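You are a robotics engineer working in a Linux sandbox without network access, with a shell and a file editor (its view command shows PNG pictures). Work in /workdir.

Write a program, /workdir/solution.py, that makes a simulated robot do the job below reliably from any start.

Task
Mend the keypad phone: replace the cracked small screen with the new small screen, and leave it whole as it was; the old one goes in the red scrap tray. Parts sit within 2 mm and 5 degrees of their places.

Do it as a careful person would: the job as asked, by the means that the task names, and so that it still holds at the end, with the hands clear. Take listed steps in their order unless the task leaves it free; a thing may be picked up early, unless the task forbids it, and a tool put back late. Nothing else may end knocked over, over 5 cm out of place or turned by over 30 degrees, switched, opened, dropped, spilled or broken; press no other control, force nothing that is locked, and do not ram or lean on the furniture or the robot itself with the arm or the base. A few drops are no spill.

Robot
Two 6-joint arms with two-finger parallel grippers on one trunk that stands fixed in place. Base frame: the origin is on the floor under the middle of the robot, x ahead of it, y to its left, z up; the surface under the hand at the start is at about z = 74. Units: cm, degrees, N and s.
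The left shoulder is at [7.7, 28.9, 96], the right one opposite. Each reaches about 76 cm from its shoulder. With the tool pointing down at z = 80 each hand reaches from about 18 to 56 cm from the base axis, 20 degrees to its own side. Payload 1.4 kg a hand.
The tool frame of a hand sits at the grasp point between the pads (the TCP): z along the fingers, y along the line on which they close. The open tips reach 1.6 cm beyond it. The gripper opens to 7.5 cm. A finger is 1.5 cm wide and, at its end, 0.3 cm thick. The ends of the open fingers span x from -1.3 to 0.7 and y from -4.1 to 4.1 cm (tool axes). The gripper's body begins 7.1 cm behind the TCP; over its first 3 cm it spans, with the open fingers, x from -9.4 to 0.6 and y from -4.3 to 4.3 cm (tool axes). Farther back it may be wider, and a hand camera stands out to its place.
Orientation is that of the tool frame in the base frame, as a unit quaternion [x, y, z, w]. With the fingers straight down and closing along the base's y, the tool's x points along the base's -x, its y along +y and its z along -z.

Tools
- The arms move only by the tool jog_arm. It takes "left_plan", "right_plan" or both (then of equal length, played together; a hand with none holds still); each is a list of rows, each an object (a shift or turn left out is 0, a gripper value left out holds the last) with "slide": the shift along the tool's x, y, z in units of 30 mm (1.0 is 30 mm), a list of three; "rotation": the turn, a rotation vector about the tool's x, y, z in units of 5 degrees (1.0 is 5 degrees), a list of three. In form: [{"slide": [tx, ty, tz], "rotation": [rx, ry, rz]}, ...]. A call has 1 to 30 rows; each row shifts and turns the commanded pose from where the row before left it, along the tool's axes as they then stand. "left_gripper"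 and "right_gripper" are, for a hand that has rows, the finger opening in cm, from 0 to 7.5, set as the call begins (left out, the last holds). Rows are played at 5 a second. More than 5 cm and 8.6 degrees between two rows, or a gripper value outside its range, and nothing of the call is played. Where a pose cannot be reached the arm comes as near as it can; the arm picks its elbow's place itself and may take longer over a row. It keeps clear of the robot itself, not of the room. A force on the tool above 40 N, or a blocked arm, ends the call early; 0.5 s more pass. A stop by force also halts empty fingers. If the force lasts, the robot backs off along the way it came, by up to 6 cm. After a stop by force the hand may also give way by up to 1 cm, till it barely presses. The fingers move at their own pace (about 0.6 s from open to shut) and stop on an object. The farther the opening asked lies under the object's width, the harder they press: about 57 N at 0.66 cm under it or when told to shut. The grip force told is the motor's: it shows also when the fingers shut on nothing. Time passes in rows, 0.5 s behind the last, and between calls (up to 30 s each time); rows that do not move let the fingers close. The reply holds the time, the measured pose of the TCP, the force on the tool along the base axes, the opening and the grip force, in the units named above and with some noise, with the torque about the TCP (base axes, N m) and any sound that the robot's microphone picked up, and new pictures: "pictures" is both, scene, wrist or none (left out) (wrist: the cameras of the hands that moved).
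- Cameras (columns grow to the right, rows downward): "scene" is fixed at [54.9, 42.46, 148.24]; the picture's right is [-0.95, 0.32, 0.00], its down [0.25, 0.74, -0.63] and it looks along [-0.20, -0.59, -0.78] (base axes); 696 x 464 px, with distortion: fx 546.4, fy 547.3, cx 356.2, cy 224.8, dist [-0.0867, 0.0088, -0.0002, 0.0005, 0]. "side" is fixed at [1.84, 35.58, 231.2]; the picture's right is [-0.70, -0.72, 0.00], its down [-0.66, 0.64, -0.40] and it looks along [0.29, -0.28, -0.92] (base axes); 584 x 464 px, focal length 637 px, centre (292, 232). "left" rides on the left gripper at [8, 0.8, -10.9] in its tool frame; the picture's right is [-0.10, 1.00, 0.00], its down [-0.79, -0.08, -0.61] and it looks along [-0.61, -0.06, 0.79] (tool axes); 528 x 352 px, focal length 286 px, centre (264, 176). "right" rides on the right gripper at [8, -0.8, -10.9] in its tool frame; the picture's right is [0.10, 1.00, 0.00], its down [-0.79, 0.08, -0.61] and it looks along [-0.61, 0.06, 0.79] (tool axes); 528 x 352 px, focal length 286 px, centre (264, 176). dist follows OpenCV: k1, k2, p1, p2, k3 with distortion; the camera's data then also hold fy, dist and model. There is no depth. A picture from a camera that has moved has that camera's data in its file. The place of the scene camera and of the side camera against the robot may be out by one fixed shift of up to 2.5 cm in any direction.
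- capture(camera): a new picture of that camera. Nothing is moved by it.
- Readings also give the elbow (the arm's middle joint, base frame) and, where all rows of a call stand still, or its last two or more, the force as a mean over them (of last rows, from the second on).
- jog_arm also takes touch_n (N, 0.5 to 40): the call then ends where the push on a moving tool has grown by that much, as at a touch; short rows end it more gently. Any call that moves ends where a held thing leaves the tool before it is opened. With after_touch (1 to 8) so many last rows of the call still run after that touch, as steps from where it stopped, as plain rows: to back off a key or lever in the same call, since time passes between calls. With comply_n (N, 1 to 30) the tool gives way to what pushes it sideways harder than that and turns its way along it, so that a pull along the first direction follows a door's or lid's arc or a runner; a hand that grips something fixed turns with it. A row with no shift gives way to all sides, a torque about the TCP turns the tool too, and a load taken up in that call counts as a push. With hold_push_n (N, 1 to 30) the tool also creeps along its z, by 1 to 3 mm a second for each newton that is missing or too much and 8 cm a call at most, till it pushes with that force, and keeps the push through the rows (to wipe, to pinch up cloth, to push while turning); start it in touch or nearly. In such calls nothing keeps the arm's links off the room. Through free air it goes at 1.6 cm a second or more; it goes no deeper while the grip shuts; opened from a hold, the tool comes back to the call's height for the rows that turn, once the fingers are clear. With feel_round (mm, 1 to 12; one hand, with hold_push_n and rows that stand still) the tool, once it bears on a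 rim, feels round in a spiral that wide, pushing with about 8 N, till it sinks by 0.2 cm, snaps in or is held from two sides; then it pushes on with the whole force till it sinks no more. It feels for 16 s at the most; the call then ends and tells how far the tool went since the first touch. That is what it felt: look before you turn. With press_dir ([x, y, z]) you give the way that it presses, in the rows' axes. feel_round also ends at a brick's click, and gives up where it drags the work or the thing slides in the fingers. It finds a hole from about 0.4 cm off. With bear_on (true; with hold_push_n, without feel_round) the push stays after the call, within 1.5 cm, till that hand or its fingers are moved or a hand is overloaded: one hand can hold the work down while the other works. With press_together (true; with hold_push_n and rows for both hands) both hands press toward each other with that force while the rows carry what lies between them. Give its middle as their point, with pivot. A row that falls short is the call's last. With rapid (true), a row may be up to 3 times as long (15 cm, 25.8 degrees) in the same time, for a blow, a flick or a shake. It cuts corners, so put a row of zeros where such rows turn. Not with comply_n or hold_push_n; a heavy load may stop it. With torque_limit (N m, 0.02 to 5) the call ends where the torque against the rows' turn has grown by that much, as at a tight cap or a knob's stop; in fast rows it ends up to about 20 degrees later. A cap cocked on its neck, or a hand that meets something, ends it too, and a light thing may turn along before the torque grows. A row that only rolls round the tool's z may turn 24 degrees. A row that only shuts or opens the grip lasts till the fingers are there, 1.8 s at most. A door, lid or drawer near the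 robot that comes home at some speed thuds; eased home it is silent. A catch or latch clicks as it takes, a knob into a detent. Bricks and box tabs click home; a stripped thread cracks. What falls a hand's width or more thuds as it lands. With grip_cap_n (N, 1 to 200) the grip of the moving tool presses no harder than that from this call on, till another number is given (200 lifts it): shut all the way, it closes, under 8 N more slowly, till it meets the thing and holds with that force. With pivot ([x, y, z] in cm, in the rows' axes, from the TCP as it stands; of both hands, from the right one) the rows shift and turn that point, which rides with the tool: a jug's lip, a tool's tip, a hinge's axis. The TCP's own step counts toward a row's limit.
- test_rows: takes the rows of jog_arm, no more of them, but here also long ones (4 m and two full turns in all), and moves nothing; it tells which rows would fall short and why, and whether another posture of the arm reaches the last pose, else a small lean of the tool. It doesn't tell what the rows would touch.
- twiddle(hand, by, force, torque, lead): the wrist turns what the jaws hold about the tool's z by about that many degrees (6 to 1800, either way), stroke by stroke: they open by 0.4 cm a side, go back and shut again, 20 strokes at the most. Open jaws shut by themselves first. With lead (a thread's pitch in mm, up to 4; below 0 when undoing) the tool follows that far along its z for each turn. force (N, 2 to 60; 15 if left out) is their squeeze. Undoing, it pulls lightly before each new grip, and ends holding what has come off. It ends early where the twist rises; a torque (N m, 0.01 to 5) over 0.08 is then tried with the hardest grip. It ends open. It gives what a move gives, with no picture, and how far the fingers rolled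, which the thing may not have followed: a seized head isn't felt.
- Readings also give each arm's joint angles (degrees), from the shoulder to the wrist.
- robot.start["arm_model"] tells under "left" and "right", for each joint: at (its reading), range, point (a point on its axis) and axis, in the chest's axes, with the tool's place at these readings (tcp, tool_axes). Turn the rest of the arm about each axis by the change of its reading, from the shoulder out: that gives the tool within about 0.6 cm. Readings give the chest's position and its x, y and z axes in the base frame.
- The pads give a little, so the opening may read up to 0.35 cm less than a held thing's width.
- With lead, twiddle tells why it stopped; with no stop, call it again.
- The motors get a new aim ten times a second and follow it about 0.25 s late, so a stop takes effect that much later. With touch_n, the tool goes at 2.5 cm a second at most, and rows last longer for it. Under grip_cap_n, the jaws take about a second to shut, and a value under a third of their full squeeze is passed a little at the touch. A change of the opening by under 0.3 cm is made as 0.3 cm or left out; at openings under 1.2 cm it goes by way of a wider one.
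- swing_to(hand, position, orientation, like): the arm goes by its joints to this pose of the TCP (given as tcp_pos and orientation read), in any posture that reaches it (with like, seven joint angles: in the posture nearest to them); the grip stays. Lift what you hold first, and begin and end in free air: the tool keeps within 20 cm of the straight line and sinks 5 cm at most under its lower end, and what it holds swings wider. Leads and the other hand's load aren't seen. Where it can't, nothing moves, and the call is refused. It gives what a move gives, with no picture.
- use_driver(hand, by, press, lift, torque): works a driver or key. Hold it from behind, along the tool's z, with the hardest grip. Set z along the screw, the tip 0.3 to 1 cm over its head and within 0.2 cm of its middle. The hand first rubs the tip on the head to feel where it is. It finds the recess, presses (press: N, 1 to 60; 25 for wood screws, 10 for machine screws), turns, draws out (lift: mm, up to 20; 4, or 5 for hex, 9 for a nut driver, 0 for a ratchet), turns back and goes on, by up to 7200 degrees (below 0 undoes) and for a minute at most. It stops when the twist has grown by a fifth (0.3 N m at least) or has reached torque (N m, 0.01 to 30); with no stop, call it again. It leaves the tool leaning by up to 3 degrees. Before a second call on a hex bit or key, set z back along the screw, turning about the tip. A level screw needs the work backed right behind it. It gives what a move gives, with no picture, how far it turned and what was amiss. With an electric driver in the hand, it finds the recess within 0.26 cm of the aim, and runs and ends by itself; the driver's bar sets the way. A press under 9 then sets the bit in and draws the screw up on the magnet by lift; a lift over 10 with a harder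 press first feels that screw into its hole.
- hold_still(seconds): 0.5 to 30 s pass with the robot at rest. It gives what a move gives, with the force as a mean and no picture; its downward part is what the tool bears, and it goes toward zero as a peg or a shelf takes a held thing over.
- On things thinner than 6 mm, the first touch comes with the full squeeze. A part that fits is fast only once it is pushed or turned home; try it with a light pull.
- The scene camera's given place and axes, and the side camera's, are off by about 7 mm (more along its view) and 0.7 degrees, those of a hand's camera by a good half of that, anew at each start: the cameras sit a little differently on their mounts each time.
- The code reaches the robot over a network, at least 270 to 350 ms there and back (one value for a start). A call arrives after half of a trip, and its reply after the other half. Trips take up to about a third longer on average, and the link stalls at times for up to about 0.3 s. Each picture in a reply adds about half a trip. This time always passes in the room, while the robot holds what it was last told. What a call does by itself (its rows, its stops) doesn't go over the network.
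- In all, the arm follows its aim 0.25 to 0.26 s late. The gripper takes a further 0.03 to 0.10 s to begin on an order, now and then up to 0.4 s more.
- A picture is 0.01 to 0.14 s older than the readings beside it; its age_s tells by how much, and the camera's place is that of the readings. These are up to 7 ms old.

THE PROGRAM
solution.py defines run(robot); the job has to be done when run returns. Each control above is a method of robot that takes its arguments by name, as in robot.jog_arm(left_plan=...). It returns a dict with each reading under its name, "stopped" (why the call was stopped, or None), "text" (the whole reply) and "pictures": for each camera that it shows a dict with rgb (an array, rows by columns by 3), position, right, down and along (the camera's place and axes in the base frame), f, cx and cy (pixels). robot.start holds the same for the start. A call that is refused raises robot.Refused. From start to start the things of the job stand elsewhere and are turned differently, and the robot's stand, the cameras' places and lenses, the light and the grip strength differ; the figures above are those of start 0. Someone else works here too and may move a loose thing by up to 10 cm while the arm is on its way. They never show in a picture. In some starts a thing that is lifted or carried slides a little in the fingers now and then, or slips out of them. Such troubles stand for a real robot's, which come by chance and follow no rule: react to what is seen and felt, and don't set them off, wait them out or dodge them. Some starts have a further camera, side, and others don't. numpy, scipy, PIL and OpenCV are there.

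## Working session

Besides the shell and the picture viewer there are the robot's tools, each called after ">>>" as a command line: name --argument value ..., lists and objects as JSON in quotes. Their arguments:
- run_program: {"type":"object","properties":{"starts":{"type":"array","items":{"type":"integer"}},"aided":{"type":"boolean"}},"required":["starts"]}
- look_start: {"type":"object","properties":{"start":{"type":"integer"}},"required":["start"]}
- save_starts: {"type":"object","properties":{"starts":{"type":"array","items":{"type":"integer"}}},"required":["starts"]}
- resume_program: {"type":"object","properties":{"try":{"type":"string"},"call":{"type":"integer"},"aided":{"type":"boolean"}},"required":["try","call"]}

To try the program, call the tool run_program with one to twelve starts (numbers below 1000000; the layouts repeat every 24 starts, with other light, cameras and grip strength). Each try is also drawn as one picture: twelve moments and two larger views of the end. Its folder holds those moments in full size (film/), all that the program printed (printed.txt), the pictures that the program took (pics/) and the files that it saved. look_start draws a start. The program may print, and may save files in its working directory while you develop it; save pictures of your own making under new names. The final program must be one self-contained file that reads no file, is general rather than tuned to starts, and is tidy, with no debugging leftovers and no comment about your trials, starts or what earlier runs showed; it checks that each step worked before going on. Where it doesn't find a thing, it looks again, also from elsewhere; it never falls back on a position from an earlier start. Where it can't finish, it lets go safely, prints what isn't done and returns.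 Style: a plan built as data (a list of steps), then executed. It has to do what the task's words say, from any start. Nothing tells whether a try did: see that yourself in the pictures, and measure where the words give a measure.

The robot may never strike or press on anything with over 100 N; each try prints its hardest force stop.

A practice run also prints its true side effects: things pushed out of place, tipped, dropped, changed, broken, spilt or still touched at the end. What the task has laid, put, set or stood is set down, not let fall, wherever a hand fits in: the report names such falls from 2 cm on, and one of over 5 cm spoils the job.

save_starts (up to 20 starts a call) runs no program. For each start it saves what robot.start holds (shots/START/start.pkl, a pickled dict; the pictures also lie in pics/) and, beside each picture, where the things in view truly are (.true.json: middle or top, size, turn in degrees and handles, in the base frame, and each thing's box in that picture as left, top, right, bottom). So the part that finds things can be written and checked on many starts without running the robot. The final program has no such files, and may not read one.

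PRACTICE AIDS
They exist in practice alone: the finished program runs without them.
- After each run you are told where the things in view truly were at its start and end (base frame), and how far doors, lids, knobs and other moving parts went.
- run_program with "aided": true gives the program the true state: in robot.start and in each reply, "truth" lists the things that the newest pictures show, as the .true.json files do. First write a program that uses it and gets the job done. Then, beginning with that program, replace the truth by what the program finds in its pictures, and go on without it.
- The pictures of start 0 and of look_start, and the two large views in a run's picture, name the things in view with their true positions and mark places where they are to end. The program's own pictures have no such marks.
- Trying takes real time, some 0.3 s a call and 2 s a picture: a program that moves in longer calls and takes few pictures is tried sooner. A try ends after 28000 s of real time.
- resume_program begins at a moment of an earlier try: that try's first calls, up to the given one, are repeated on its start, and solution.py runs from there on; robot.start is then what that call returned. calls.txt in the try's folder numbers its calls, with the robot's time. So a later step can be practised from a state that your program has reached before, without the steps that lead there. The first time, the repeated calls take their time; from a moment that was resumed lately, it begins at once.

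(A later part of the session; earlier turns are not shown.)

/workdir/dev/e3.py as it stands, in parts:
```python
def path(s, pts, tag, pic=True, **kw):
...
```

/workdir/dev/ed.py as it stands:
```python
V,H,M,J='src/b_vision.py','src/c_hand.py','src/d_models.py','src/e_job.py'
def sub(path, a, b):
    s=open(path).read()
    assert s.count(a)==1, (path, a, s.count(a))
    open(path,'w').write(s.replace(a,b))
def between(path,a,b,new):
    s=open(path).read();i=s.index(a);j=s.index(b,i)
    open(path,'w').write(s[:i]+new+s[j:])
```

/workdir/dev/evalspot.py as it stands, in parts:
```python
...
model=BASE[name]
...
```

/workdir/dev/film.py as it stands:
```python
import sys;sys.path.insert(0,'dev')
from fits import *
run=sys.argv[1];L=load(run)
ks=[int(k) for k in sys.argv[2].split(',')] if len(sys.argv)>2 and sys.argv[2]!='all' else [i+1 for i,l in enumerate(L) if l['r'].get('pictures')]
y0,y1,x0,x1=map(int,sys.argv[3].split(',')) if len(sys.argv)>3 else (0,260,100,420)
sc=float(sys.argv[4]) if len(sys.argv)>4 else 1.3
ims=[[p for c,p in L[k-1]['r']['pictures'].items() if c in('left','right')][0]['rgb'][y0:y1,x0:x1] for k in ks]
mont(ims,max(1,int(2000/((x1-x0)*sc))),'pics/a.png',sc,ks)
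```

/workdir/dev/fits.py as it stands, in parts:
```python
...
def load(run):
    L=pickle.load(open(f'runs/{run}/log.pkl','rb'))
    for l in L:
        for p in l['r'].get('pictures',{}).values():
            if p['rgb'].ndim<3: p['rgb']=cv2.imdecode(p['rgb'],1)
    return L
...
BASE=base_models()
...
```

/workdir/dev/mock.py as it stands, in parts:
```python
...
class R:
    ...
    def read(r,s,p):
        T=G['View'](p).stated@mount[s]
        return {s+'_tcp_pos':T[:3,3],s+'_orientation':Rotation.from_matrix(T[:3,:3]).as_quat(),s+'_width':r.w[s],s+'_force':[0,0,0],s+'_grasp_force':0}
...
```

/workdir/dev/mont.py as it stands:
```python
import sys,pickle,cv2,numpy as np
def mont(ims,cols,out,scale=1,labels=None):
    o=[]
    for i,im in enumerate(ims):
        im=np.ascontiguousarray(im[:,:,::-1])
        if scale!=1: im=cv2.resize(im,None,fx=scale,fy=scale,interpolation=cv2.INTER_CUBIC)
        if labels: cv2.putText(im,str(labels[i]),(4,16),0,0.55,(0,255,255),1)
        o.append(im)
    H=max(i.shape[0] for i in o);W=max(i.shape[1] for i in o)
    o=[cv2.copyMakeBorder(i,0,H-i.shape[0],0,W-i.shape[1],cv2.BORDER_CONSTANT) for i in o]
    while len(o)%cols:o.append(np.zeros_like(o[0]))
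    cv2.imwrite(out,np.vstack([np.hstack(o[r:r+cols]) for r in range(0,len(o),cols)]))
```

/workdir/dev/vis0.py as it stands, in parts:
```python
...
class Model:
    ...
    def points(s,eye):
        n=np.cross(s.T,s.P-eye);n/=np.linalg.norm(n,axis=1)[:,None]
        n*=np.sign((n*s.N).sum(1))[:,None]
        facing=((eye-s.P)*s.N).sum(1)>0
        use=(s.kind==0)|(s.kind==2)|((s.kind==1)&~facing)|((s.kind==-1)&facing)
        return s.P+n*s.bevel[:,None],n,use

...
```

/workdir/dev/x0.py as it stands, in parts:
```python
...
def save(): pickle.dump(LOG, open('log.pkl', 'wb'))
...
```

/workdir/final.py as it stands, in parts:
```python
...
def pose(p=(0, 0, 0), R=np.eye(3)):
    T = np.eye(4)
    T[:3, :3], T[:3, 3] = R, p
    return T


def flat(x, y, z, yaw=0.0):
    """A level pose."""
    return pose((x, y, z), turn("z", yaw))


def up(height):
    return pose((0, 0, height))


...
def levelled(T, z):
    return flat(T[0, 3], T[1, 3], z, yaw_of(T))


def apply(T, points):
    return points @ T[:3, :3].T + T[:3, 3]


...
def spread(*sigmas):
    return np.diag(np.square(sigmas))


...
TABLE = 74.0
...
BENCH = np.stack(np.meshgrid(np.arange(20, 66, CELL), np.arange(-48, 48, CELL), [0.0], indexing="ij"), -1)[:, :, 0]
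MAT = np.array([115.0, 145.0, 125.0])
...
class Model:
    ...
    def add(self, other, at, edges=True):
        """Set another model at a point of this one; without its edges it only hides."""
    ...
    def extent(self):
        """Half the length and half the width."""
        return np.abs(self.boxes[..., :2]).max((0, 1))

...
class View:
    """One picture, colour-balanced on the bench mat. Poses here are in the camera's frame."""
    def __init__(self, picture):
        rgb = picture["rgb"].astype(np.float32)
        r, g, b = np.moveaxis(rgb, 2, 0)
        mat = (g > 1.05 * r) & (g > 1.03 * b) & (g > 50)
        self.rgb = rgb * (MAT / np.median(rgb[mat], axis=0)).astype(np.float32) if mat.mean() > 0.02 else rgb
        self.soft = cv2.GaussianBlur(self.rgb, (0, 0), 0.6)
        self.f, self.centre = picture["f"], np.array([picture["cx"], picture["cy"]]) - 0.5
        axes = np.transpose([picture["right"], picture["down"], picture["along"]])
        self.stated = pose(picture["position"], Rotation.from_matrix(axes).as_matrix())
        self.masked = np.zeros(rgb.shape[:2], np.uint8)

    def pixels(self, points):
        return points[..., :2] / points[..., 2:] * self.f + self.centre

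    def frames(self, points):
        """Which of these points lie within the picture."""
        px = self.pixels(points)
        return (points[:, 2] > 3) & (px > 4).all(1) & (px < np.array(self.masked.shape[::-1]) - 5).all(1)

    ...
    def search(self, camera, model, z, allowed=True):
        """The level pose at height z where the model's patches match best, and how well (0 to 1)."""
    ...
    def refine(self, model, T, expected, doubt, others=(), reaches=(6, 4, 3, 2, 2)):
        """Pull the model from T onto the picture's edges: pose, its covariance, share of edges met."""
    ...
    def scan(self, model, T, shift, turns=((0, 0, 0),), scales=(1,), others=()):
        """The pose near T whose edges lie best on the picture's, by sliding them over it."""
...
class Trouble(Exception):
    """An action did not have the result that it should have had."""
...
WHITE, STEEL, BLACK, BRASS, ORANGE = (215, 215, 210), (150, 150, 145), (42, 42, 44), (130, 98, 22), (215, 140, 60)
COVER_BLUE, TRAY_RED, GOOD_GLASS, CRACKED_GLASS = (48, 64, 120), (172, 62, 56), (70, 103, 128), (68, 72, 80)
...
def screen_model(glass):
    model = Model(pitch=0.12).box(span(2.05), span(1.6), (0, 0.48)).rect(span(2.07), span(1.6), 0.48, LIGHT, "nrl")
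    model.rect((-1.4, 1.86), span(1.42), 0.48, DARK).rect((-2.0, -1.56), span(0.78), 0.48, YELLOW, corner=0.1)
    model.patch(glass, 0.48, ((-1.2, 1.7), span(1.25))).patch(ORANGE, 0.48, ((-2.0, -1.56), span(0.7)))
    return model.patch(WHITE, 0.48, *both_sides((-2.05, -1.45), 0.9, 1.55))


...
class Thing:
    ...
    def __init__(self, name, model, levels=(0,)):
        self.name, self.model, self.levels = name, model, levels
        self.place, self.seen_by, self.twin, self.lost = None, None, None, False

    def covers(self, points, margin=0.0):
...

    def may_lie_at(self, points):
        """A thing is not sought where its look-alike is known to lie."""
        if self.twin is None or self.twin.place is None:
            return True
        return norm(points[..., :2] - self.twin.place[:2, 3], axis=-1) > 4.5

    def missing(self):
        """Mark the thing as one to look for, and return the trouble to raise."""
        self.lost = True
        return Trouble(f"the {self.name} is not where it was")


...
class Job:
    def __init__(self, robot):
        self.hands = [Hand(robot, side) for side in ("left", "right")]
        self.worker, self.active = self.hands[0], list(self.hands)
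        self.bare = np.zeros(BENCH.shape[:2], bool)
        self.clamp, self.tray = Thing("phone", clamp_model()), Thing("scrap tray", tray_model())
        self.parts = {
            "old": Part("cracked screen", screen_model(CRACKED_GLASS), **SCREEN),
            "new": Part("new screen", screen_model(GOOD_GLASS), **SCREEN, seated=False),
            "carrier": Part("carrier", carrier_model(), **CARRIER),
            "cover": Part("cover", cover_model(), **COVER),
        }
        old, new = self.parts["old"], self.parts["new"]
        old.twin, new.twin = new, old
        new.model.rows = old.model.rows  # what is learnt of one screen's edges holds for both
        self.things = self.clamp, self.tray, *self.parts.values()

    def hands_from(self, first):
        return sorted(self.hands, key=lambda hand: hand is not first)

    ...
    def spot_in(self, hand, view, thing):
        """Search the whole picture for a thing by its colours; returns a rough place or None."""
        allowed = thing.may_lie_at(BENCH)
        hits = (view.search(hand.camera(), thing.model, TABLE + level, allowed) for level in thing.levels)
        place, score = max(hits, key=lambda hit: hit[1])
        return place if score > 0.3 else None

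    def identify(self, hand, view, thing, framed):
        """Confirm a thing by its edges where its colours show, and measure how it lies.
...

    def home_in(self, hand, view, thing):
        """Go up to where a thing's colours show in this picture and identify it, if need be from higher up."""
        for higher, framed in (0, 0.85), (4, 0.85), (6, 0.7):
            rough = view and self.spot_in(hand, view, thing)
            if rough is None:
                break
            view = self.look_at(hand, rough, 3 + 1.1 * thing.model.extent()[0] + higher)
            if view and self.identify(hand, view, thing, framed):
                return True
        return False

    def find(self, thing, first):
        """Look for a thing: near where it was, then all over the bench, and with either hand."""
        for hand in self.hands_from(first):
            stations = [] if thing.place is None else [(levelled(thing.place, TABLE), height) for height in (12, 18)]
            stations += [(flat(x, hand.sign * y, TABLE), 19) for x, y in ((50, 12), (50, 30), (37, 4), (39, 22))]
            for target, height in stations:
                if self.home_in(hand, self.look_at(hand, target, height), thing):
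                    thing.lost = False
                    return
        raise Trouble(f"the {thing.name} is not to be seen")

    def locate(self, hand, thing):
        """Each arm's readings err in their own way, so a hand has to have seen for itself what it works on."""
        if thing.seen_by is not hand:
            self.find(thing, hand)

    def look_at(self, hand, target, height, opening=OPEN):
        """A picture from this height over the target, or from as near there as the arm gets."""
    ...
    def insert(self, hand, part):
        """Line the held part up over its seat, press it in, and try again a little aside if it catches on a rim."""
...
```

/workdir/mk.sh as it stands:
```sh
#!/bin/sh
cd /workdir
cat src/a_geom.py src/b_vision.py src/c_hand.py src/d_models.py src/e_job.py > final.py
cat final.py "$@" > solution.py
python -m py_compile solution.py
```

```bash
cd /workdir && python - <<'E'
import sys;sys.path.insert(0,'dev')
from fits import *
np.set_printoptions(precision=2,suppress=True)
L=load('026_start56')
for k in range(11,29):
    l=L[k-1]
    if l['call']=='capture': print(k,'cam',l['r']['pictures']['right']['position'],l['r']['pictures']['right']['along'],[x for x in l['r'] if x not in('pictures',)][:4])
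    else: print(k,l['r'].get('right_tcp_pos'),l['r'].get('right_orientation'),l['r'].get('right_force'))
R=pickle.load(open('dev/spot_new_screen.pkl','rb'))
R=[r for r in R if r[3]<48]
print(len(R))
for r in sorted(R,key=lambda r:r[4]-max(r[5],0.3))[:22]: print(r[:3],np.round(r[3:],2))
E
```

```text
11 [45.08, -9.93, 87.69] [-0.23, 0.953, 0.046, 0.193] [-1.2, -1.2, -0.2]
12 cam [ 34.95 -15.97  94.54] [ 0.75  0.45 -0.49] ['stopped', 'text', 'taken']
13 [45.08, -9.93, 87.69] [-0.23, 0.953, 0.046, 0.193] [-1.0, -1.0, 0.2]
14 cam [ 34.96 -15.97  94.54] [ 0.75  0.45 -0.49] ['stopped', 'text', 'taken']
15 [45.08, -9.92, 87.69] [-0.23, 0.953, 0.046, 0.193] [-0.5, -1.1, 0.2]
16 cam [ 34.96 -15.97  94.54] [ 0.75  0.45 -0.49] ['stopped', 'text', 'taken']
17 [45.09, -9.92, 87.69] [-0.23, 0.953, 0.046, 0.193] [-0.7, 0.0, 0.3]
18 cam [ 34.96 -15.96  94.54] [ 0.75  0.45 -0.49] ['stopped', 'text', 'taken']
19 [45.09, -9.91, 87.69] [-0.23, 0.953, 0.046, 0.193] [-0.9, -0.8, -0.4]
20 [44.43, -9.45, 87.86] [-0.239, 0.951, 0.047, 0.192] [1.1, -0.4, -0.9]
21 cam [ 34.4  -15.71  94.77] [ 0.74  0.46 -0.49] ['stopped', 'text', 'taken']
22 [44.38, -9.45, 87.9] [-0.24, 0.95, 0.048, 0.193] [1.4, 0.2, -0.1]
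23 cam [ 34.4  -15.72  94.75] [ 0.74  0.46 -0.49] ['stopped', 'text', 'taken']
24 [44.38, -9.45, 87.9] [-0.24, 0.95, 0.048, 0.193] [1.9, 0.8, 0.0]
25 cam [ 34.4  -15.72  94.76] [ 0.74  0.46 -0.49] ['stopped', 'text', 'taken']
26 [44.38, -9.45, 87.91] [-0.24, 0.95, 0.048, 0.193] [0.5, 0.2, -0.5]
27 cam [ 34.39 -15.72  94.76] [ 0.74  0.46 -0.49] ['stopped', 'text', 'taken']
28 [44.38, -9.45, 87.91] [-0.24, 0.95, 0.048, 0.193] [0.8, -0.4, -0.9]
235
(59, 7, 'left') [39.67  0.25  0.39 44.25 -6.  ]
(59, 15, 'left') [ 43.31   0.18   0.21  57.5  -10.  ]
(59, 17, 'left') [46.37  0.21  0.33 45.25 -8.5 ]
(59, 3, 'left') [ 39.72   0.3    0.37  47.75 -10.5 ]
(8, 14, 'right') [41.16  0.3   0.33 45.5  -8.  ]
(14, 16, 'right') [42.17  0.36  0.35 46.25  3.25]
(8, 22, 'right') [40.65  0.36  0.35 46.   -7.25]
(8, 12, 'right') [40.5   0.34  0.33 45.5  -8.  ]
(8, 20, 'right') [40.6   0.35  0.34 45.5  -7.75]
(25, 16, 'right') [39.78  0.36  0.35 46.    5.5 ]
(37, 12, 'right') [43.2   0.36  0.34 46.   -6.5 ]
(25, 18, 'right') [38.13  0.38  0.35 46.    4.5 ]
(13, 20, 'right') [41.83  0.38  0.34 46.25 -6.  ]
(13, 12, 'right') [43.38  0.4   0.35 46.   -6.75]
(32, 12, 'right') [41.96  0.38  0.33 44.5  -8.  ]
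(37, 14, 'right') [41.53  0.41  0.35 46.75 -6.25]
(32, 14, 'right') [42.34  0.36  0.3  46.75 -6.75]
(62, 14, 'right') [41.66  0.42  0.36 45.75  3.  ]
(11, 7, 'left') [40.11  0.49  0.43 44.5  -6.25]
(11, 18, 'right') [47.96  0.39  0.32 44.25 -7.25]
(35, 9, 'left') [40.61  0.48  0.41 44.5  -6.25]
(14, 18, 'right') [43.04  0.43  0.36 45.25  2.25]
```

```bash
cd /workdir && python - <<'E'
import sys,json,glob;sys.path.insert(0,'dev')
from fits import *
np.set_printoptions(precision=2,suppress=True)
for run in ['026_start56','026_start55','026_start61','026_start68']:
    L=load(run); rd={}; out={'left':[],'right':[]}
    for k,l in enumerate(L,1):
        if l['call']=='capture':
            s=l['kw']['camera']; v=View(l['r']['pictures'][s])
            out[s].append((inv(v.stated)@rd[s])[:3,3])
        else:
            for s in out: rd[s]=pose(l['r'][s+'_tcp_pos'],Rotation.from_quat(l['r'][s+'_orientation']).as_matrix())
    for s in out:
        if out[s]:
            a=np.array(out[s]); print(run,s,len(a),np.median(a,0),a.std(0), 'first',a[:10].round(2).tolist() if run.endswith('56') and s=='right' else '')
E
```

```text
026_start56 left 12 [ 0.07 -0.34 13.53] [0.02 0.02 0.02] first 
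026_start56 right 80 [ 0.06 -0.17 13.61] [0.03 0.03 0.02] first [[-0.01, -0.15, 13.64], [-0.01, -0.16, 13.63], [0.0, -0.16, 13.64], [-0.01, -0.16, 13.64], [-0.03, -0.2, 13.69], [0.0, -0.16, 13.63], [0.0, -0.17, 13.64], [-0.0, -0.16, 13.64], [0.08, -0.11, 13.59], [0.07, -0.12, 13.58]]
026_start55 left 74 [ 0.04 -0.37 13.53] [0.02 0.03 0.02] first 
026_start55 right 18 [ 0.05 -0.22 13.59] [0.03 0.02 0.02] first 
026_start61 left 13 [ 0.04 -0.25 13.62] [0.03 0.05 0.03] first 
026_start61 right 79 [-0.11 -0.19 13.55] [0.02 0.03 0.02] first 
026_start68 left 12 [ 0.06 -0.31 13.59] [0.03 0.02 0.03] first 
026_start68 right 73 [-0.04 -0.19 13.57] [0.02 0.02 0.02] first 
```

```bash
cd /workdir && cat > dev/t2.py <<'E'
import sys;sys.path.insert(0,'dev')
from fits import *
np.set_printoptions(precision=2,suppress=True,linewidth=160)
D=pickle.load(open('dev/far.pkl','rb')); m=BASE['new screen']
rows=[];ims=[];lab=[]
for start,o in D.items():
    c,yaw=o['truth']['new small screen']
    for it in o['items']:
        v=View(it['pic']); v.masked=it['masked']
        s=apply(inv(it['cam']),np.array([c]))
        if not v.frames(s)[0] or norm(s)>48: continue
        T0=inv(it['cam'])@flat(c[0],c[1],c[2]-.25,yaw)
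        T=v.scan(m,T0,30,[(0,0,y) for y in(-4,0,4)],(0.96,1,1.04))
        T,_,sh=v.refine(m,T,T,spread(1,1,1,1,1,4))
        if sh<0.7: continue
        col=[]
        for colour,absent,z,rects in m.patches:
            P=np.array([(x,y,z) for (x0,x1),(y0,y1) in rects for x in np.linspace(x0,x1,5)[1:-1] for y in np.linspace(y0,y1,5)[1:-1]])
            px=v.pixels(apply(T,P)).astype(np.float32)[None]
            col.append(np.median(cv2.remap(v.soft,px,None,1)[0],0))
        rgb=it['pic']['rgb'].astype(float);r,g,b=np.moveaxis(rgb,2,0);mat=(g>1.05*r)&(g>1.03*b)&(g>50)
        rows.append(np.r_[start,it['k'],norm(s),np.median(rgb[mat],0),np.ravel(col)])
R=np.array(rows);np.save('dev/cols.npy',R)
for lo,hi in (0,30),(30,41),(41,48):
    S=R[(R[:,2]>lo)&(R[:,2]<=hi)];print(lo,hi,len(S),'mat',np.percentile(S[:,3:6],[0,50,100],axis=0).round().tolist())
    for n,a in ('glass',6),('tab',9),('white',12):
        r,g,b=np.log(S[:,a:a+3]+20).T
        print('  ',n,np.median(S[:,a:a+3],0).round(),'r-g',np.percentile(r-g,[0,10,50,90,100]),'b-g',np.percentile(b-g,[0,10,50,90,100]),'sum',np.percentile(r+g+b,[0,50,100]))
for c in GOOD_GLASS,ORANGE,WHITE,BRASS:
    r,g,b=np.log(np.add(c,20));print(c,round(r-g,2),round(b-g,2),round(r+g+b,2),'leeway %.2f'%(0.07+0.15*np.ptp([r,g,b])))
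E
python dev/t2.py
```

```text
0 30 75 mat [[77.0, 90.0, 75.0], [109.0, 130.0, 112.0], [134.0, 164.0, 156.0]]
   glass [ 76. 102. 120.] r-g [-0.29 -0.27 -0.25 -0.23 -0.21] b-g [0.1  0.11 0.13 0.16 0.17] sum [13.69 14.31 14.75]
   tab [230. 160.  64.] r-g [0.   0.28 0.32 0.35 0.36] b-g [-0.97 -0.86 -0.73 -0.49  0.  ] sum [ 8.99 15.11 15.53]
   white [244. 252. 238.] r-g [-0.05 -0.04 -0.03 -0.02  0.  ] b-g [-0.09 -0.09 -0.06 -0.04  0.  ] sum [ 8.99 16.73 17.  ]
30 41 127 mat [[85.0, 101.0, 83.0], [116.0, 141.0, 123.0], [149.0, 178.0, 163.0]]
   glass [ 78. 108. 128.] r-g [-0.3  -0.28 -0.27 -0.24 -0.07] b-g [-0.07  0.12  0.14  0.15  0.18] sum [11.94 14.43 14.79]
   tab [214. 159.  86.] r-g [-0.04  0.16  0.26  0.3   0.32] b-g [-0.71 -0.61 -0.49 -0.32  0.  ] sum [ 8.99 15.32 15.92]
   white [233. 238. 225.] r-g [-0.07 -0.05 -0.02 -0.    0.04] b-g [-0.13 -0.07 -0.06 -0.02  0.02] sum [ 8.99 16.58 17.06]
41 48 18 mat [[94.0, 114.0, 96.0], [105.0, 128.0, 114.0], [129.0, 164.0, 146.0]]
   glass [ 86. 113. 131.] r-g [-0.27 -0.26 -0.24 -0.21 -0.03] b-g [-0.07  0.09  0.13  0.14  0.15] sum [12.2  14.57 14.67]
   tab [215. 172. 110.] r-g [0.15 0.18 0.22 0.27 0.27] b-g [-0.55 -0.45 -0.38 -0.25 -0.24] sum [15.26 15.63 15.88]
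   white [235. 242. 229.] r-g [-0.05 -0.03 -0.01  0.    0.01] b-g [-0.08 -0.07 -0.05 -0.04 -0.03] sum [16.36 16.63 16.81]
(70, 103, 128) -0.31 0.19 14.31 leeway 0.14
(215, 140, 60) 0.38 -0.69 14.92 leeway 0.23
(215, 215, 210) 0.0 -0.02 16.36 leeway 0.07
(130, 98, 22) 0.24 -1.03 13.52 leeway 0.26
```

>>> save_starts --starts '[100,101,102,103,104,105,106,107,108,109,110,111,112,113,114,115,116,117,118,119]'

```text
shots/100: start.pkl, pics/000_scene.true.json, pics/000_right.true.json, pics/000_left.true.json, pics/000_side.true.json
shots/101: start.pkl, pics/000_scene.true.json, pics/000_right.true.json, pics/000_left.true.json, pics/000_side.true.json
shots/102: start.pkl, pics/000_scene.true.json, pics/000_right.true.json, pics/000_left.true.json, pics/000_side.true.json
shots/103: start.pkl, pics/000_scene.true.json, pics/000_right.true.json, pics/000_left.true.json, pics/000_side.true.json
shots/104: start.pkl, pics/000_scene.true.json, pics/000_right.true.json, pics/000_left.true.json, pics/000_side.true.json
shots/105: start.pkl, pics/000_scene.true.json, pics/000_right.true.json, pics/000_left.true.json, pics/000_side.true.json
shots/106: start.pkl, pics/000_scene.true.json, pics/000_right.true.json, pics/000_left.true.json, pics/000_side.true.json
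shots/107: start.pkl, pics/000_scene.true.json, pics/000_right.true.json, pics/000_left.true.json, pics/000_side.true.json
shots/108: start.pkl, pics/000_scene.true.json, pics/000_right.true.json, pics/000_left.true.json, pics/000_side.true.json
shots/109: start.pkl, pics/000_scene.true.json, pics/000_right.true.json, pics/000_left.true.json, pics/000_side.true.json
shots/110: start.pkl, pics/000_scene.true.json, pics/000_right.true.json, pics/000_left.true.json, pics/000_side.true.json
shots/111: start.pkl, pics/000_scene.true.json, pics/000_right.true.json, pics/000_left.true.json, pics/000_side.true.json
shots/112: start.pkl, pics/000_scene.true.json, pics/000_right.true.json, pics/000_left.true.json, pics/000_side.true.json
shots/113: start.pkl, pics/000_scene.true.json, pics/000_right.true.json, pics/000_left.true.json, pics/000_side.true.json
shots/114: start.pkl, pics/000_scene.true.json, pics/000_right.true.json, pics/000_left.true.json, pics/000_side.true.json
shots/115: start.pkl, pics/000_scene.true.json, pics/000_right.true.json, pics/000_left.true.json, pics/000_side.true.json
shots/116: start.pkl, pics/000_scene.true.json, pics/000_right.true.json, pics/000_left.true.json, pics/000_side.true.json
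shots/117: start.pkl, pics/000_scene.true.json, pics/000_right.true.json, pics/000_left.true.json, pics/000_side.true.json
shots/118: start.pkl, pics/000_scene.true.json, pics/000_right.true.json, pics/000_left.true.json, pics/000_side.true.json
shots/119: start.pkl, pics/000_scene.true.json, pics/000_right.true.json, pics/000_left.true.json, pics/000_side.true.json
```

>>> save_starts --starts '[120,121,122,123,124,125,126,127,128,129,130,131,132,133,134,135,136,137,138,139]'

```text
shots/120: start.pkl, pics/000_scene.true.json, pics/000_right.true.json, pics/000_left.true.json, pics/000_side.true.json
shots/121: start.pkl, pics/000_scene.true.json, pics/000_right.true.json, pics/000_left.true.json, pics/000_side.true.json
shots/122: start.pkl, pics/000_scene.true.json, pics/000_right.true.json, pics/000_left.true.json, pics/000_side.true.json
shots/123: start.pkl, pics/000_scene.true.json, pics/000_right.true.json, pics/000_left.true.json, pics/000_side.true.json
shots/124: start.pkl, pics/000_scene.true.json, pics/000_right.true.json, pics/000_left.true.json, pics/000_side.true.json
shots/125: start.pkl, pics/000_scene.true.json, pics/000_right.true.json, pics/000_left.true.json, pics/000_side.true.json
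shots/126: start.pkl, pics/000_scene.true.json, pics/000_right.true.json, pics/000_left.true.json, pics/000_side.true.json
shots/127: start.pkl, pics/000_scene.true.json, pics/000_right.true.json, pics/000_left.true.json, pics/000_side.true.json
shots/128: start.pkl, pics/000_scene.true.json, pics/000_right.true.json, pics/000_left.true.json, pics/000_side.true.json
shots/129: start.pkl, pics/000_scene.true.json, pics/000_right.true.json, pics/000_left.true.json, pics/000_side.true.json
shots/130: start.pkl, pics/000_scene.true.json, pics/000_right.true.json, pics/000_left.true.json, pics/000_side.true.json
shots/131: start.pkl, pics/000_scene.true.json, pics/000_right.true.json, pics/000_left.true.json, pics/000_side.true.json
shots/132: start.pkl, pics/000_scene.true.json, pics/000_right.true.json, pics/000_left.true.json, pics/000_side.true.json
shots/133: start.pkl, pics/000_scene.true.json, pics/000_right.true.json, pics/000_left.true.json, pics/000_side.true.json
shots/134: start.pkl, pics/000_scene.true.json, pics/000_right.true.json, pics/000_left.true.json, pics/000_side.true.json
shots/135: start.pkl, pics/000_scene.true.json, pics/000_right.true.json, pics/000_left.true.json, pics/000_side.true.json
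shots/136: start.pkl, pics/000_scene.true.json, pics/000_right.true.json, pics/000_left.true.json, pics/000_side.true.json
shots/137: start.pkl, pics/000_scene.true.json, pics/000_right.true.json, pics/000_left.true.json, pics/000_side.true.json
shots/138: start.pkl, pics/000_scene.true.json, pics/000_right.true.json, pics/000_left.true.json, pics/000_side.true.json
shots/139: start.pkl, pics/000_scene.true.json, pics/000_right.true.json, pics/000_left.true.json, pics/000_side.true.json
```

>>> save_starts --starts '[140,141,142,143,144,145,146,147,148,149,150,151,152,153,154,155,156,157,158,159]'

```text
shots/140: start.pkl, pics/000_scene.true.json, pics/000_right.true.json, pics/000_left.true.json, pics/000_side.true.json
shots/141: start.pkl, pics/000_scene.true.json, pics/000_right.true.json, pics/000_left.true.json, pics/000_side.true.json
shots/142: start.pkl, pics/000_scene.true.json, pics/000_right.true.json, pics/000_left.true.json, pics/000_side.true.json
shots/143: start.pkl, pics/000_scene.true.json, pics/000_right.true.json, pics/000_left.true.json, pics/000_side.true.json
shots/144: start.pkl, pics/000_scene.true.json, pics/000_right.true.json, pics/000_left.true.json, pics/000_side.true.json
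shots/145: start.pkl, pics/000_scene.true.json, pics/000_right.true.json, pics/000_left.true.json, pics/000_side.true.json
shots/146: start.pkl, pics/000_scene.true.json, pics/000_right.true.json, pics/000_left.true.json, pics/000_side.true.json
shots/147: start.pkl, pics/000_scene.true.json, pics/000_right.true.json, pics/000_left.true.json, pics/000_side.true.json
shots/148: start.pkl, pics/000_scene.true.json, pics/000_right.true.json, pics/000_left.true.json, pics/000_side.true.json
shots/149: start.pkl, pics/000_scene.true.json, pics/000_right.true.json, pics/000_left.true.json, pics/000_side.true.json
shots/150: start.pkl, pics/000_scene.true.json, pics/000_right.true.json, pics/000_left.true.json, pics/000_side.true.json
shots/151: start.pkl, pics/000_scene.true.json, pics/000_right.true.json, pics/000_left.true.json, pics/000_side.true.json
shots/152: start.pkl, pics/000_scene.true.json, pics/000_right.true.json, pics/000_left.true.json, pics/000_side.true.json
shots/153: start.pkl, pics/000_scene.true.json, pics/000_right.true.json, pics/000_left.true.json, pics/000_side.true.json
shots/154: start.pkl, pics/000_scene.true.json, pics/000_right.true.json, pics/000_left.true.json, pics/000_side.true.json
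shots/155: start.pkl, pics/000_scene.true.json, pics/000_right.true.json, pics/000_left.true.json, pics/000_side.true.json
shots/156: start.pkl, pics/000_scene.true.json, pics/000_right.true.json, pics/000_left.true.json, pics/000_side.true.json
shots/157: start.pkl, pics/000_scene.true.json, pics/000_right.true.json, pics/000_left.true.json, pics/000_side.true.json
shots/158: start.pkl, pics/000_scene.true.json, pics/000_right.true.json, pics/000_left.true.json, pics/000_side.true.json
shots/159: start.pkl, pics/000_scene.true.json, pics/000_right.true.json, pics/000_left.true.json, pics/000_side.true.json
```

>>> save_starts --starts '[160,161,162,163,164,165,166,167,168,169,170,171,172,173,174,175,176,177,178,179]'

```text
shots/160: start.pkl, pics/000_scene.true.json, pics/000_right.true.json, pics/000_left.true.json, pics/000_side.true.json
shots/161: start.pkl, pics/000_scene.true.json, pics/000_right.true.json, pics/000_left.true.json, pics/000_side.true.json
shots/162: start.pkl, pics/000_scene.true.json, pics/000_right.true.json, pics/000_left.true.json, pics/000_side.true.json
shots/163: start.pkl, pics/000_scene.true.json, pics/000_right.true.json, pics/000_left.true.json, pics/000_side.true.json
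shots/164: start.pkl, pics/000_scene.true.json, pics/000_right.true.json, pics/000_left.true.json, pics/000_side.true.json
shots/165: start.pkl, pics/000_scene.true.json, pics/000_right.true.json, pics/000_left.true.json, pics/000_side.true.json
shots/166: start.pkl, pics/000_scene.true.json, pics/000_right.true.json, pics/000_left.true.json, pics/000_side.true.json
shots/167: start.pkl, pics/000_scene.true.json, pics/000_right.true.json, pics/000_left.true.json, pics/000_side.true.json
shots/168: start.pkl, pics/000_scene.true.json, pics/000_right.true.json, pics/000_left.true.json, pics/000_side.true.json
shots/169: start.pkl, pics/000_scene.true.json, pics/000_right.true.json, pics/000_left.true.json, pics/000_side.true.json
shots/170: start.pkl, pics/000_scene.true.json, pics/000_right.true.json, pics/000_left.true.json, pics/000_side.true.json
shots/171: start.pkl, pics/000_scene.true.json, pics/000_right.true.json, pics/000_left.true.json, pics/000_side.true.json
shots/172: start.pkl, pics/000_scene.true.json, pics/000_right.true.json, pics/000_left.true.json, pics/000_side.true.json
shots/173: start.pkl, pics/000_scene.true.json, pics/000_right.true.json, pics/000_left.true.json, pics/000_side.true.json
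shots/174: start.pkl, pics/000_scene.true.json, pics/000_right.true.json, pics/000_left.true.json, pics/000_side.true.json
shots/175: start.pkl, pics/000_scene.true.json, pics/000_right.true.json, pics/000_left.true.json, pics/000_side.true.json
shots/176: start.pkl, pics/000_scene.true.json, pics/000_right.true.json, pics/000_left.true.json, pics/000_side.true.json
shots/177: start.pkl, pics/000_scene.true.json, pics/000_right.true.json, pics/000_left.true.json, pics/000_side.true.json
shots/178: start.pkl, pics/000_scene.true.json, pics/000_right.true.json, pics/000_left.true.json, pics/000_side.true.json
shots/179: start.pkl, pics/000_scene.true.json, pics/000_right.true.json, pics/000_left.true.json, pics/000_side.true.json
```

>>> save_starts --starts '[180,181,182,183,184,185,186,187,188,189,190,191,192,193,194,195,196,197,198,199]'

```text
shots/180: start.pkl, pics/000_scene.true.json, pics/000_right.true.json, pics/000_left.true.json, pics/000_side.true.json
shots/181: start.pkl, pics/000_scene.true.json, pics/000_right.true.json, pics/000_left.true.json, pics/000_side.true.json
shots/182: start.pkl, pics/000_scene.true.json, pics/000_right.true.json, pics/000_left.true.json, pics/000_side.true.json
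shots/183: start.pkl, pics/000_scene.true.json, pics/000_right.true.json, pics/000_left.true.json, pics/000_side.true.json
shots/184: start.pkl, pics/000_scene.true.json, pics/000_right.true.json, pics/000_left.true.json, pics/000_side.true.json
shots/185: start.pkl, pics/000_scene.true.json, pics/000_right.true.json, pics/000_left.true.json, pics/000_side.true.json
shots/186: start.pkl, pics/000_scene.true.json, pics/000_right.true.json, pics/000_left.true.json, pics/000_side.true.json
shots/187: start.pkl, pics/000_scene.true.json, pics/000_right.true.json, pics/000_left.true.json, pics/000_side.true.json
shots/188: start.pkl, pics/000_scene.true.json, pics/000_right.true.json, pics/000_left.true.json, pics/000_side.true.json
shots/189: start.pkl, pics/000_scene.true.json, pics/000_right.true.json, pics/000_left.true.json, pics/000_side.true.json
shots/190: start.pkl, pics/000_scene.true.json, pics/000_right.true.json, pics/000_left.true.json, pics/000_side.true.json
shots/191: start.pkl, pics/000_scene.true.json, pics/000_right.true.json, pics/000_left.true.json, pics/000_side.true.json
shots/192: start.pkl, pics/000_scene.true.json, pics/000_right.true.json, pics/000_left.true.json, pics/000_side.true.json
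shots/193: start.pkl, pics/000_scene.true.json, pics/000_right.true.json, pics/000_left.true.json, pics/000_side.true.json
shots/194: start.pkl, pics/000_scene.true.json, pics/000_right.true.json, pics/000_left.true.json, pics/000_side.true.json
shots/195: start.pkl, pics/000_scene.true.json, pics/000_right.true.json, pics/000_left.true.json, pics/000_side.true.json
shots/196: start.pkl, pics/000_scene.true.json, pics/000_right.true.json, pics/000_left.true.json, pics/000_side.true.json
shots/197: start.pkl, pics/000_scene.true.json, pics/000_right.true.json, pics/000_left.true.json, pics/000_side.true.json
shots/198: start.pkl, pics/000_scene.true.json, pics/000_right.true.json, pics/000_left.true.json, pics/000_side.true.json
shots/199: start.pkl, pics/000_scene.true.json, pics/000_right.true.json, pics/000_left.true.json, pics/000_side.true.json
```

```bash
cd /workdir && cat > dev/cams.py <<'E'
import sys,glob,json;sys.path.insert(0,'dev')
from fits import *
np.set_printoptions(precision=2,suppress=True,linewidth=160)
items={}
for d in glob.glob('shots/*/pics')+glob.glob('runs/0[12]*/pics'):
    s=int(d.split('/')[1].split('start')[-1])
    if s not in items or d.startswith('shots'): items[s]=d
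rows=[]
for s,d in sorted(items.items()):
    for side in 'left','right':
        try: rgb=cv2.imread(f'{d}/000_{side}.png')[...,::-1].astype(np.float32)
        except Exception: continue
        r,g,b=np.moveaxis(rgb,2,0);mat=(g>1.05*r)&(g>1.03*b)&(g>50)
        m=np.median(rgb[mat],0) if mat.any() else np.zeros(3)
        grey=rgb.mean(2); hp=grey-cv2.GaussianBlur(grey,(0,0),2)
        noise=1.48*np.median(np.abs(hp[mat]))
        g1=norm(np.gradient(cv2.GaussianBlur(grey,(0,0),.5)),axis=0);g2=norm(np.gradient(cv2.GaussianBlur(grey,(0,0),2.5)),axis=0)
        e=g2>np.percentile(g2,99.3); sharp=np.percentile(g1[e]/g2[e],80)
        rows.append((s,side=='right',mat.mean(),*m,m[1]/m[0],m[1]/m[2],noise,sharp))
R=np.array(rows);np.save('dev/cams.npy',R)
names='mat R G B g/r g/b noise sharp'.split()
for j,n in enumerate(names,2):
    if n in 'RB': continue
    o=np.argsort(R[:,j]); f=lambda i:'%d%s:%.2f'%(R[i,0],'LR'[int(R[i,1])],R[i,j])
    print(n,'median %.2f'%np.median(R[:,j]),'| low',*map(f,o[:6]),'| high',*map(f,o[::-1][:6]))
print(R[R[:,0]==59])
E
python dev/cams.py
```

```text
mat median 0.61 | low 116L:0.45 52L:0.53 4L:0.53 31L:0.53 196L:0.54 31R:0.54 | high 60L:0.72 102R:0.71 54R:0.69 174R:0.69 30R:0.69 6R:0.68
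G median 133.00 | low 63L:94.00 151R:104.00 160R:105.00 55R:106.00 183R:107.00 38L:108.00 | high 14R:172.00 20R:171.00 7R:167.00 150R:163.00 189L:163.00 177L:163.00
g/r median 1.20 | low 43L:1.07 123L:1.08 137R:1.08 118R:1.09 59L:1.10 105L:1.11 | high 116L:1.34 60L:1.32 27L:1.31 13L:1.31 42L:1.31 175L:1.31
g/b median 1.15 | low 31R:1.05 116L:1.05 168L:1.05 31L:1.06 146R:1.06 194R:1.07 | high 110L:1.27 43L:1.27 154R:1.26 137R:1.26 104L:1.25 123L:1.24
noise median 1.29 | low 23L:0.68 128L:0.69 197L:0.71 47R:0.72 130R:0.72 121L:0.73 | high 145R:2.49 107R:2.48 102L:2.43 13L:2.43 172L:2.42 144L:2.42
sharp median 3.17 | low 23L:2.27 26L:2.27 137L:2.28 100R:2.33 58R:2.33 72L:2.34 | high 144R:4.13 64R:4.12 177R:4.11 124R:4.08 181R:4.05 33L:4.05
[[ 59.     0.     0.63 146.   161.   133.     1.1    1.21   1.36   2.93]
 [ 59.     1.     0.61 135.   158.   136.     1.17   1.16   0.83   3.75]][ WARN:0@1.068] global loadsave.cpp:275 findDecoder imread_('runs/021_start24/pics/000_left.png'): can't open/read file: check file path/integrity
[ WARN:0@1.068] global loadsave.cpp:275 findDecoder imread_('runs/021_start24/pics/000_right.png'): can't open/read file: check file path/integrity
```

```bash
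cd /workdir && cat > dev/t3.py <<'E'
import sys;sys.path.insert(0,'dev')
from fits import *
from multiprocessing import Pool
np.set_printoptions(precision=2,suppress=True,linewidth=160)
cv2.setNumThreads(1)
D=pickle.load(open('dev/far.pkl','rb'))
R=[r for r in pickle.load(open('dev/spot_new_screen.pkl','rb')) if r[3]<48]
R=sorted(R,key=lambda r:r[4]-max(r[5],0.3))
near=[r for r in R if r[3]<30]
pick=R[:10]+R[10:60:8]+near[:6]+near[6::12]
def soft(pic,mode):
    rgb=pic['rgb'].astype(np.float32);r,g,b=np.moveaxis(rgb,2,0)
    mat=(g>np.maximum(r,b))&(g>0.54*(r+b))&(g>50)
    gain=(MAT/np.median(rgb[mat],axis=0)).astype(np.float32)
    if mode==1: gain=gain+np.clip(rgb.max(2,keepdims=True)/30-7.5,0,1)*(gain.mean()-gain)
    if mode==2: gain=gain+np.clip((rgb-235)/20,0,1)*(gain.max()-gain)
    if mode==3: gain=gain+np.clip((rgb-205)/50,0,1)*(gain.max()-gain)
    return cv2.GaussianBlur(rgb*gain,(0,0),0.6)
variants=[(0,(215,140,60)),(2,(215,140,60)),(1,(220,155,80)),(2,(220,155,80)),(3,(220,155,80)),(3,(220,162,90))]
def one(r):
    o=D[r[0]];it=[i for i in o['items'] if i['k']==r[1]][0];c,_=o['truth']['new small screen'];res=[]
    far=norm(BENCH[...,:2]-c[:2],axis=-1)>8
    for mode,tab in variants:
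        v=View(it['pic']);v.masked=it['masked'];v.soft=soft(it['pic'],mode)
        m=screen_model(GOOD_GLASS);m.patches[1]=(tab,*m.patches[1][1:])
        res+=[max(v.search(it['cam'],m,TABLE+l,a)[1] for l in ls) for a,ls in ((~far,(0,1.2)),(far,(2.5,3.5)))]
    return res
if __name__=='__main__':
    for r,res in zip(pick,Pool(2).map(one,pick)): print('%3d %2d %2.0f'%(r[0],r[1],r[3]),' | '.join('%.2f %.2f'%tuple(res[i:i+2]) for i in range(0,len(res),2)))
E
time python dev/t3.py
```

```text
 59  7 40 0.25 0.39 | 0.42 0.41 | 0.59 0.43 | 0.56 0.42 | 0.60 0.45 | 0.68 0.44
 59 15 43 0.18 0.20 | 0.34 0.20 | 0.48 0.22 | 0.46 0.22 | 0.50 0.24 | 0.57 0.25
 59 17 46 0.21 0.33 | 0.33 0.33 | 0.47 0.33 | 0.45 0.33 | 0.48 0.33 | 0.55 0.34
 59  3 40 0.29 0.36 | 0.46 0.36 | 0.64 0.38 | 0.62 0.38 | 0.65 0.40 | 0.73 0.40
  8 14 41 0.30 0.33 | 0.30 0.33 | 0.41 0.29 | 0.41 0.29 | 0.41 0.29 | 0.47 0.30
 14 16 42 0.36 0.35 | 0.40 0.36 | 0.52 0.32 | 0.52 0.32 | 0.54 0.32 | 0.60 0.30
  8 22 41 0.36 0.35 | 0.36 0.35 | 0.48 0.31 | 0.48 0.31 | 0.48 0.31 | 0.55 0.28
  8 12 40 0.34 0.33 | 0.34 0.33 | 0.46 0.28 | 0.46 0.28 | 0.46 0.28 | 0.52 0.32
  8 20 41 0.35 0.34 | 0.35 0.34 | 0.48 0.30 | 0.48 0.30 | 0.49 0.30 | 0.55 0.27
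 25 16 40 0.36 0.35 | 0.37 0.35 | 0.52 0.32 | 0.50 0.32 | 0.51 0.32 | 0.57 0.31
 37 12 43 0.36 0.34 | 0.36 0.34 | 0.48 0.30 | 0.48 0.30 | 0.49 0.30 | 0.55 0.27
 11  7 40 0.49 0.43 | 0.50 0.43 | 0.66 0.42 | 0.65 0.42 | 0.67 0.42 | 0.74 0.42
 13 14 42 0.45 0.35 | 0.45 0.35 | 0.59 0.32 | 0.59 0.32 | 0.60 0.32 | 0.67 0.31
 31  3 39 0.52 0.39 | 0.53 0.39 | 0.70 0.38 | 0.66 0.38 | 0.73 0.38 | 0.79 0.37
 31  7 38 0.53 0.37 | 0.53 0.37 | 0.68 0.36 | 0.67 0.36 | 0.72 0.36 | 0.78 0.35
 15 16 42 0.54 0.32 | 0.54 0.32 | 0.68 0.28 | 0.66 0.28 | 0.68 0.28 | 0.72 0.27
 22  7 35 0.63 0.38 | 0.63 0.38 | 0.74 0.38 | 0.74 0.38 | 0.75 0.38 | 0.79 0.39
 29  9 18 0.79 0.50 | 0.81 0.51 | 0.83 0.50 | 0.82 0.49 | 0.82 0.50 | 0.81 0.47
 55  5 29 0.63 0.35 | 0.63 0.35 | 0.73 0.33 | 0.73 0.33 | 0.73 0.33 | 0.74 0.33
  5  9 19 0.74 0.46 | 0.74 0.46 | 0.73 0.47 | 0.73 0.47 | 0.73 0.48 | 0.75 0.47
 23  9 19 0.81 0.47 | 0.82 0.47 | 0.84 0.48 | 0.83 0.48 | 0.84 0.49 | 0.83 0.47
 72  9 19 0.79 0.43 | 0.80 0.43 | 0.79 0.44 | 0.80 0.44 | 0.80 0.44 | 0.79 0.44
  0 14 19 0.80 0.43 | 0.81 0.44 | 0.78 0.46 | 0.76 0.46 | 0.79 0.46 | 0.76 0.46
  7  5 30 0.71 0.34 | 0.71 0.34 | 0.70 0.34 | 0.70 0.34 | 0.71 0.35 | 0.70 0.35
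  3  9 19 0.83 0.40 | 0.84 0.41 | 0.76 0.39 | 0.76 0.39 | 0.75 0.39 | 0.76 0.39
 35 11 19 0.85 0.34 | 0.85 0.34 | 0.79 0.36 | 0.78 0.36 | 0.79 0.36 | 0.80 0.37
 21  9 19 0.82 0.26 | 0.82 0.26 | 0.84 0.27 | 0.83 0.26 | 0.86 0.27 | 0.85 0.27
  4 13 20 0.86 0.31 | 0.86 0.31 | 0.89 0.27 | 0.88 0.27 | 0.90 0.28 | 0.89 0.27
real	1m29.990s
user	2m35.938s
sys	0m0.790s
```

```bash
cd /workdir && python - <<'E'
exec(open('dev/ed.py').read())
between(V,'        mat = (g > 1.05 * r)','        self.f, self.centre','''        mat = (g > np.maximum(r, b)) & (g > 0.54 * (r + b)) & (g > 50)
        gain = np.float32(MAT / np.median(rgb[mat], axis=0) if mat.mean() > 0.02 else np.ones(3))
        glare = np.clip((rgb - 205) / 50, 0, 1)  # an overexposed channel is truly brighter than it reads
        self.rgb, self.soft = rgb * gain, cv2.GaussianBlur(rgb * (gain + glare * (gain.max() - gain)), (0, 0), 0.6)
''')
sub(M,'(215, 140, 60)','(220, 162, 90)')
sub(J,'''        self.place, self.seen_by, self.twin, self.lost = None, None, None, False
''','''        self.place, self.seen_by, self.lost = None, None, False
        self.twins, self.decoys = [], []
''')
between(J,'    def may_lie_at(','    def missing(','''    def may_lie_at(self, points):
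        """A thing is not sought where its twin lies, or where something else has been mistaken for it."""
        taken = self.decoys + [twin.place for twin in self.twins if twin.place is not None]
        return np.all([norm(points[..., :2] - place[:2, 3], axis=-1) > 4.5 for place in taken], axis=0)

''')
sub(J,'old.twin, new.twin = new, old','old.twins, new.twins = [new], [old]')
between(J,'    def home_in(','    def locate(','''    def home_in(self, hand, view, thing):
        """Go up to where a thing's colours show in this picture and identify it, if need be from higher up."""
        for higher, framed in (0, 0.8), (4, 0.8), (6, 0.65):
            rough = view and self.spot_in(hand, view, thing)
            if rough is None:
                return False
            view = self.look_at(hand, rough, 3 + 1.1 * thing.model.extent()[0] + higher)
            if view and self.identify(hand, view, thing, framed):
                return True
        thing.decoys.append(rough)
        return False

    def find(self, thing, first):
        """Look for a thing: near where it was, then all over the bench, and with either hand."""
        for hand in self.hands_from(first):
            stations = [] if thing.place is None else [(levelled(thing.place, TABLE), height) for height in (12, 18)]
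            stations += [(flat(x, hand.sign * y, TABLE), 19) for x, y in ((50, 12), (50, 30), (37, 4), (39, 22))]
            found = any(self.home_in(hand, self.look_at(hand, *station), thing) for station in stations)
            thing.decoys.clear()
            if found:
                thing.lost = False
                return
        raise Trouble(f"the {thing.name} is not to be seen")

''')
E
grep -h "framed" runs/026*/trace.txt | awk '{print $NF}' | sort | uniq -c | tr '\n' ' '; ./mk.sh dev/spy.py; awk 'length>120' final.py | wc -l
(python dev/evalspot.py 'phone' 6; python dev/evalspot.py 'scrap tray' 6) 2>&1
```

```text
      1 0.55       1 0.66       1 0.67       1 0.69       1 0.76       1 0.77       2 0.78       2 0.80       2 0.83       1 0.84       1 0.85       1 0.86       2 0.88       3 0.89       1 0.90       2 0.93       4 0.94       7 0.95      12 0.96       9 0.97       5 0.98       5 0.99      43 1.00 0
106 true pct [0.11 0.14 0.41 0.44 0.47 0.51 0.54] decoy [0.19 0.2  0.22 0.32 0.35] lost 3
(55, 3, 'left') [ 39.43   0.12   0.35  56.   -48.  ]
(31, 3, 'left') [ 40.04   0.11   0.32  55.5  -48.  ]
(7, 3, 'left') [ 40.22   0.11   0.31  55.25 -48.  ]
(59, 17, 'left') [ 49.08   0.35   0.2   38.25 -11.5 ]
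(30, 20, 'right') [50.2   0.37  0.19 65.75 10.75]
(33, 3, 'left') [39.32  0.41  0.2  65.75  9.75]
104 true pct [0.28 0.31 0.33 0.34 0.37 0.4  0.56] decoy [0.26 0.28 0.31 0.4  0.43] lost 3
(31, 3, 'left') [53.78  0.28  0.4  42.5  -8.5 ]
(55, 3, 'left') [53.35  0.31  0.43 43.   -8.25]
(7, 3, 'left') [54.03  0.3   0.4  43.   -8.5 ]
(24, 7, 'left') [ 60.74   0.33   0.26  64.75 -16.75]
(10, 7, 'left') [ 51.29   0.33   0.23  32.75 -25.5 ]
(59, 5, 'left') [ 31.54   0.42   0.39  54.5  -31.  ]
```

```bash
cd /workdir && grep -v TEXT runs/026_start55/trace.txt | head -14 | cut -c1-140; python dev/film.py 026_start55 3,5,7 0,352,0,528 1.1
```

```text
#0 calibrate left 0.88
#0 calibrate right 0.96
#0 == find phone left
#3 spot left phone [49.  6. 74. -6.]
#5 spot left phone [50.5  5.5 74.  -6. ]
#5 see phone 0.78  at [51.35  4.39 74.17 -0.02  0.08 -3.85] 
#5   framed 1.00
#5 identify phone True need 0.85
#5 == find new screen left
#7 spot left new screen [ 57.  19.  74. -18.]
#9 spot left new screen [ 55.75  20.25  75.2  -18.  ]
#9 see new screen 1.00 tip [-0.47 -1.06  5.54  0.46 -1.06  2.23] at [ 55.8   20.28  75.23  -0.2    1.07 -16.09] 
#9   framed 1.00
#9 see new screen 1.00 tip [-0.48 -1.03  5.61  0.08 -0.59  2.14] at [ 55.88  20.26  75.33  -0.     0.   -15.99] 
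```

View /workdir/pics/a.png

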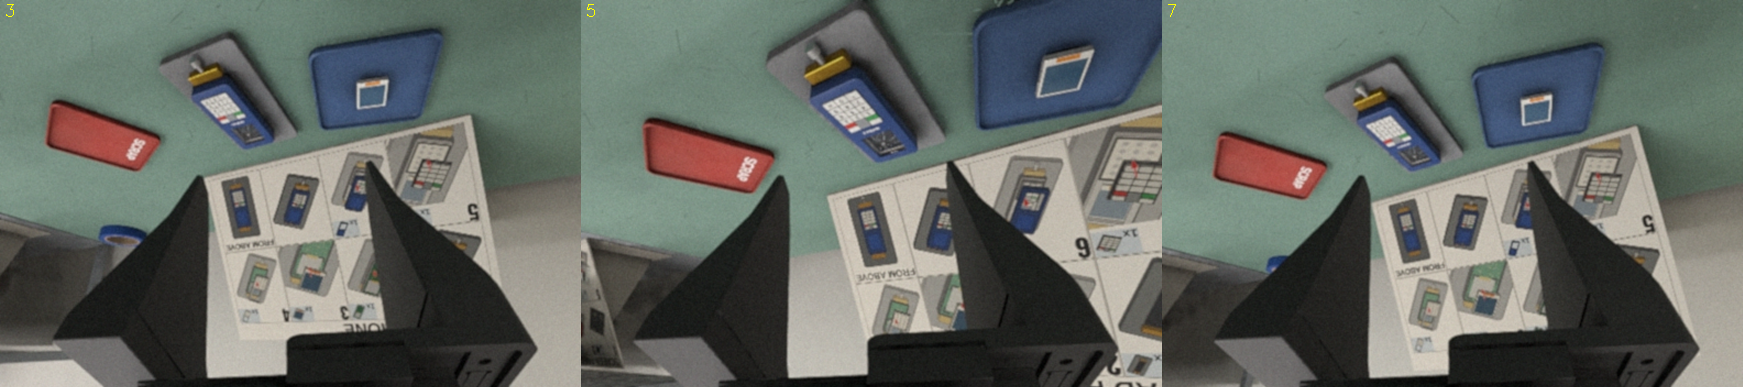

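```bash
cd /workdir && sed -i 's/axis=-1)>8$/axis=-1)>max(8,norm(ex)+5)/' dev/evalspot.py && (nohup sh -c "python dev/evalspot.py phone 4; python dev/evalspot.py 'scrap tray' 4; python dev/evalspot.py cover 6" > dev/evalspot.txt 2>&1 &)
```

```text
(no output)
```

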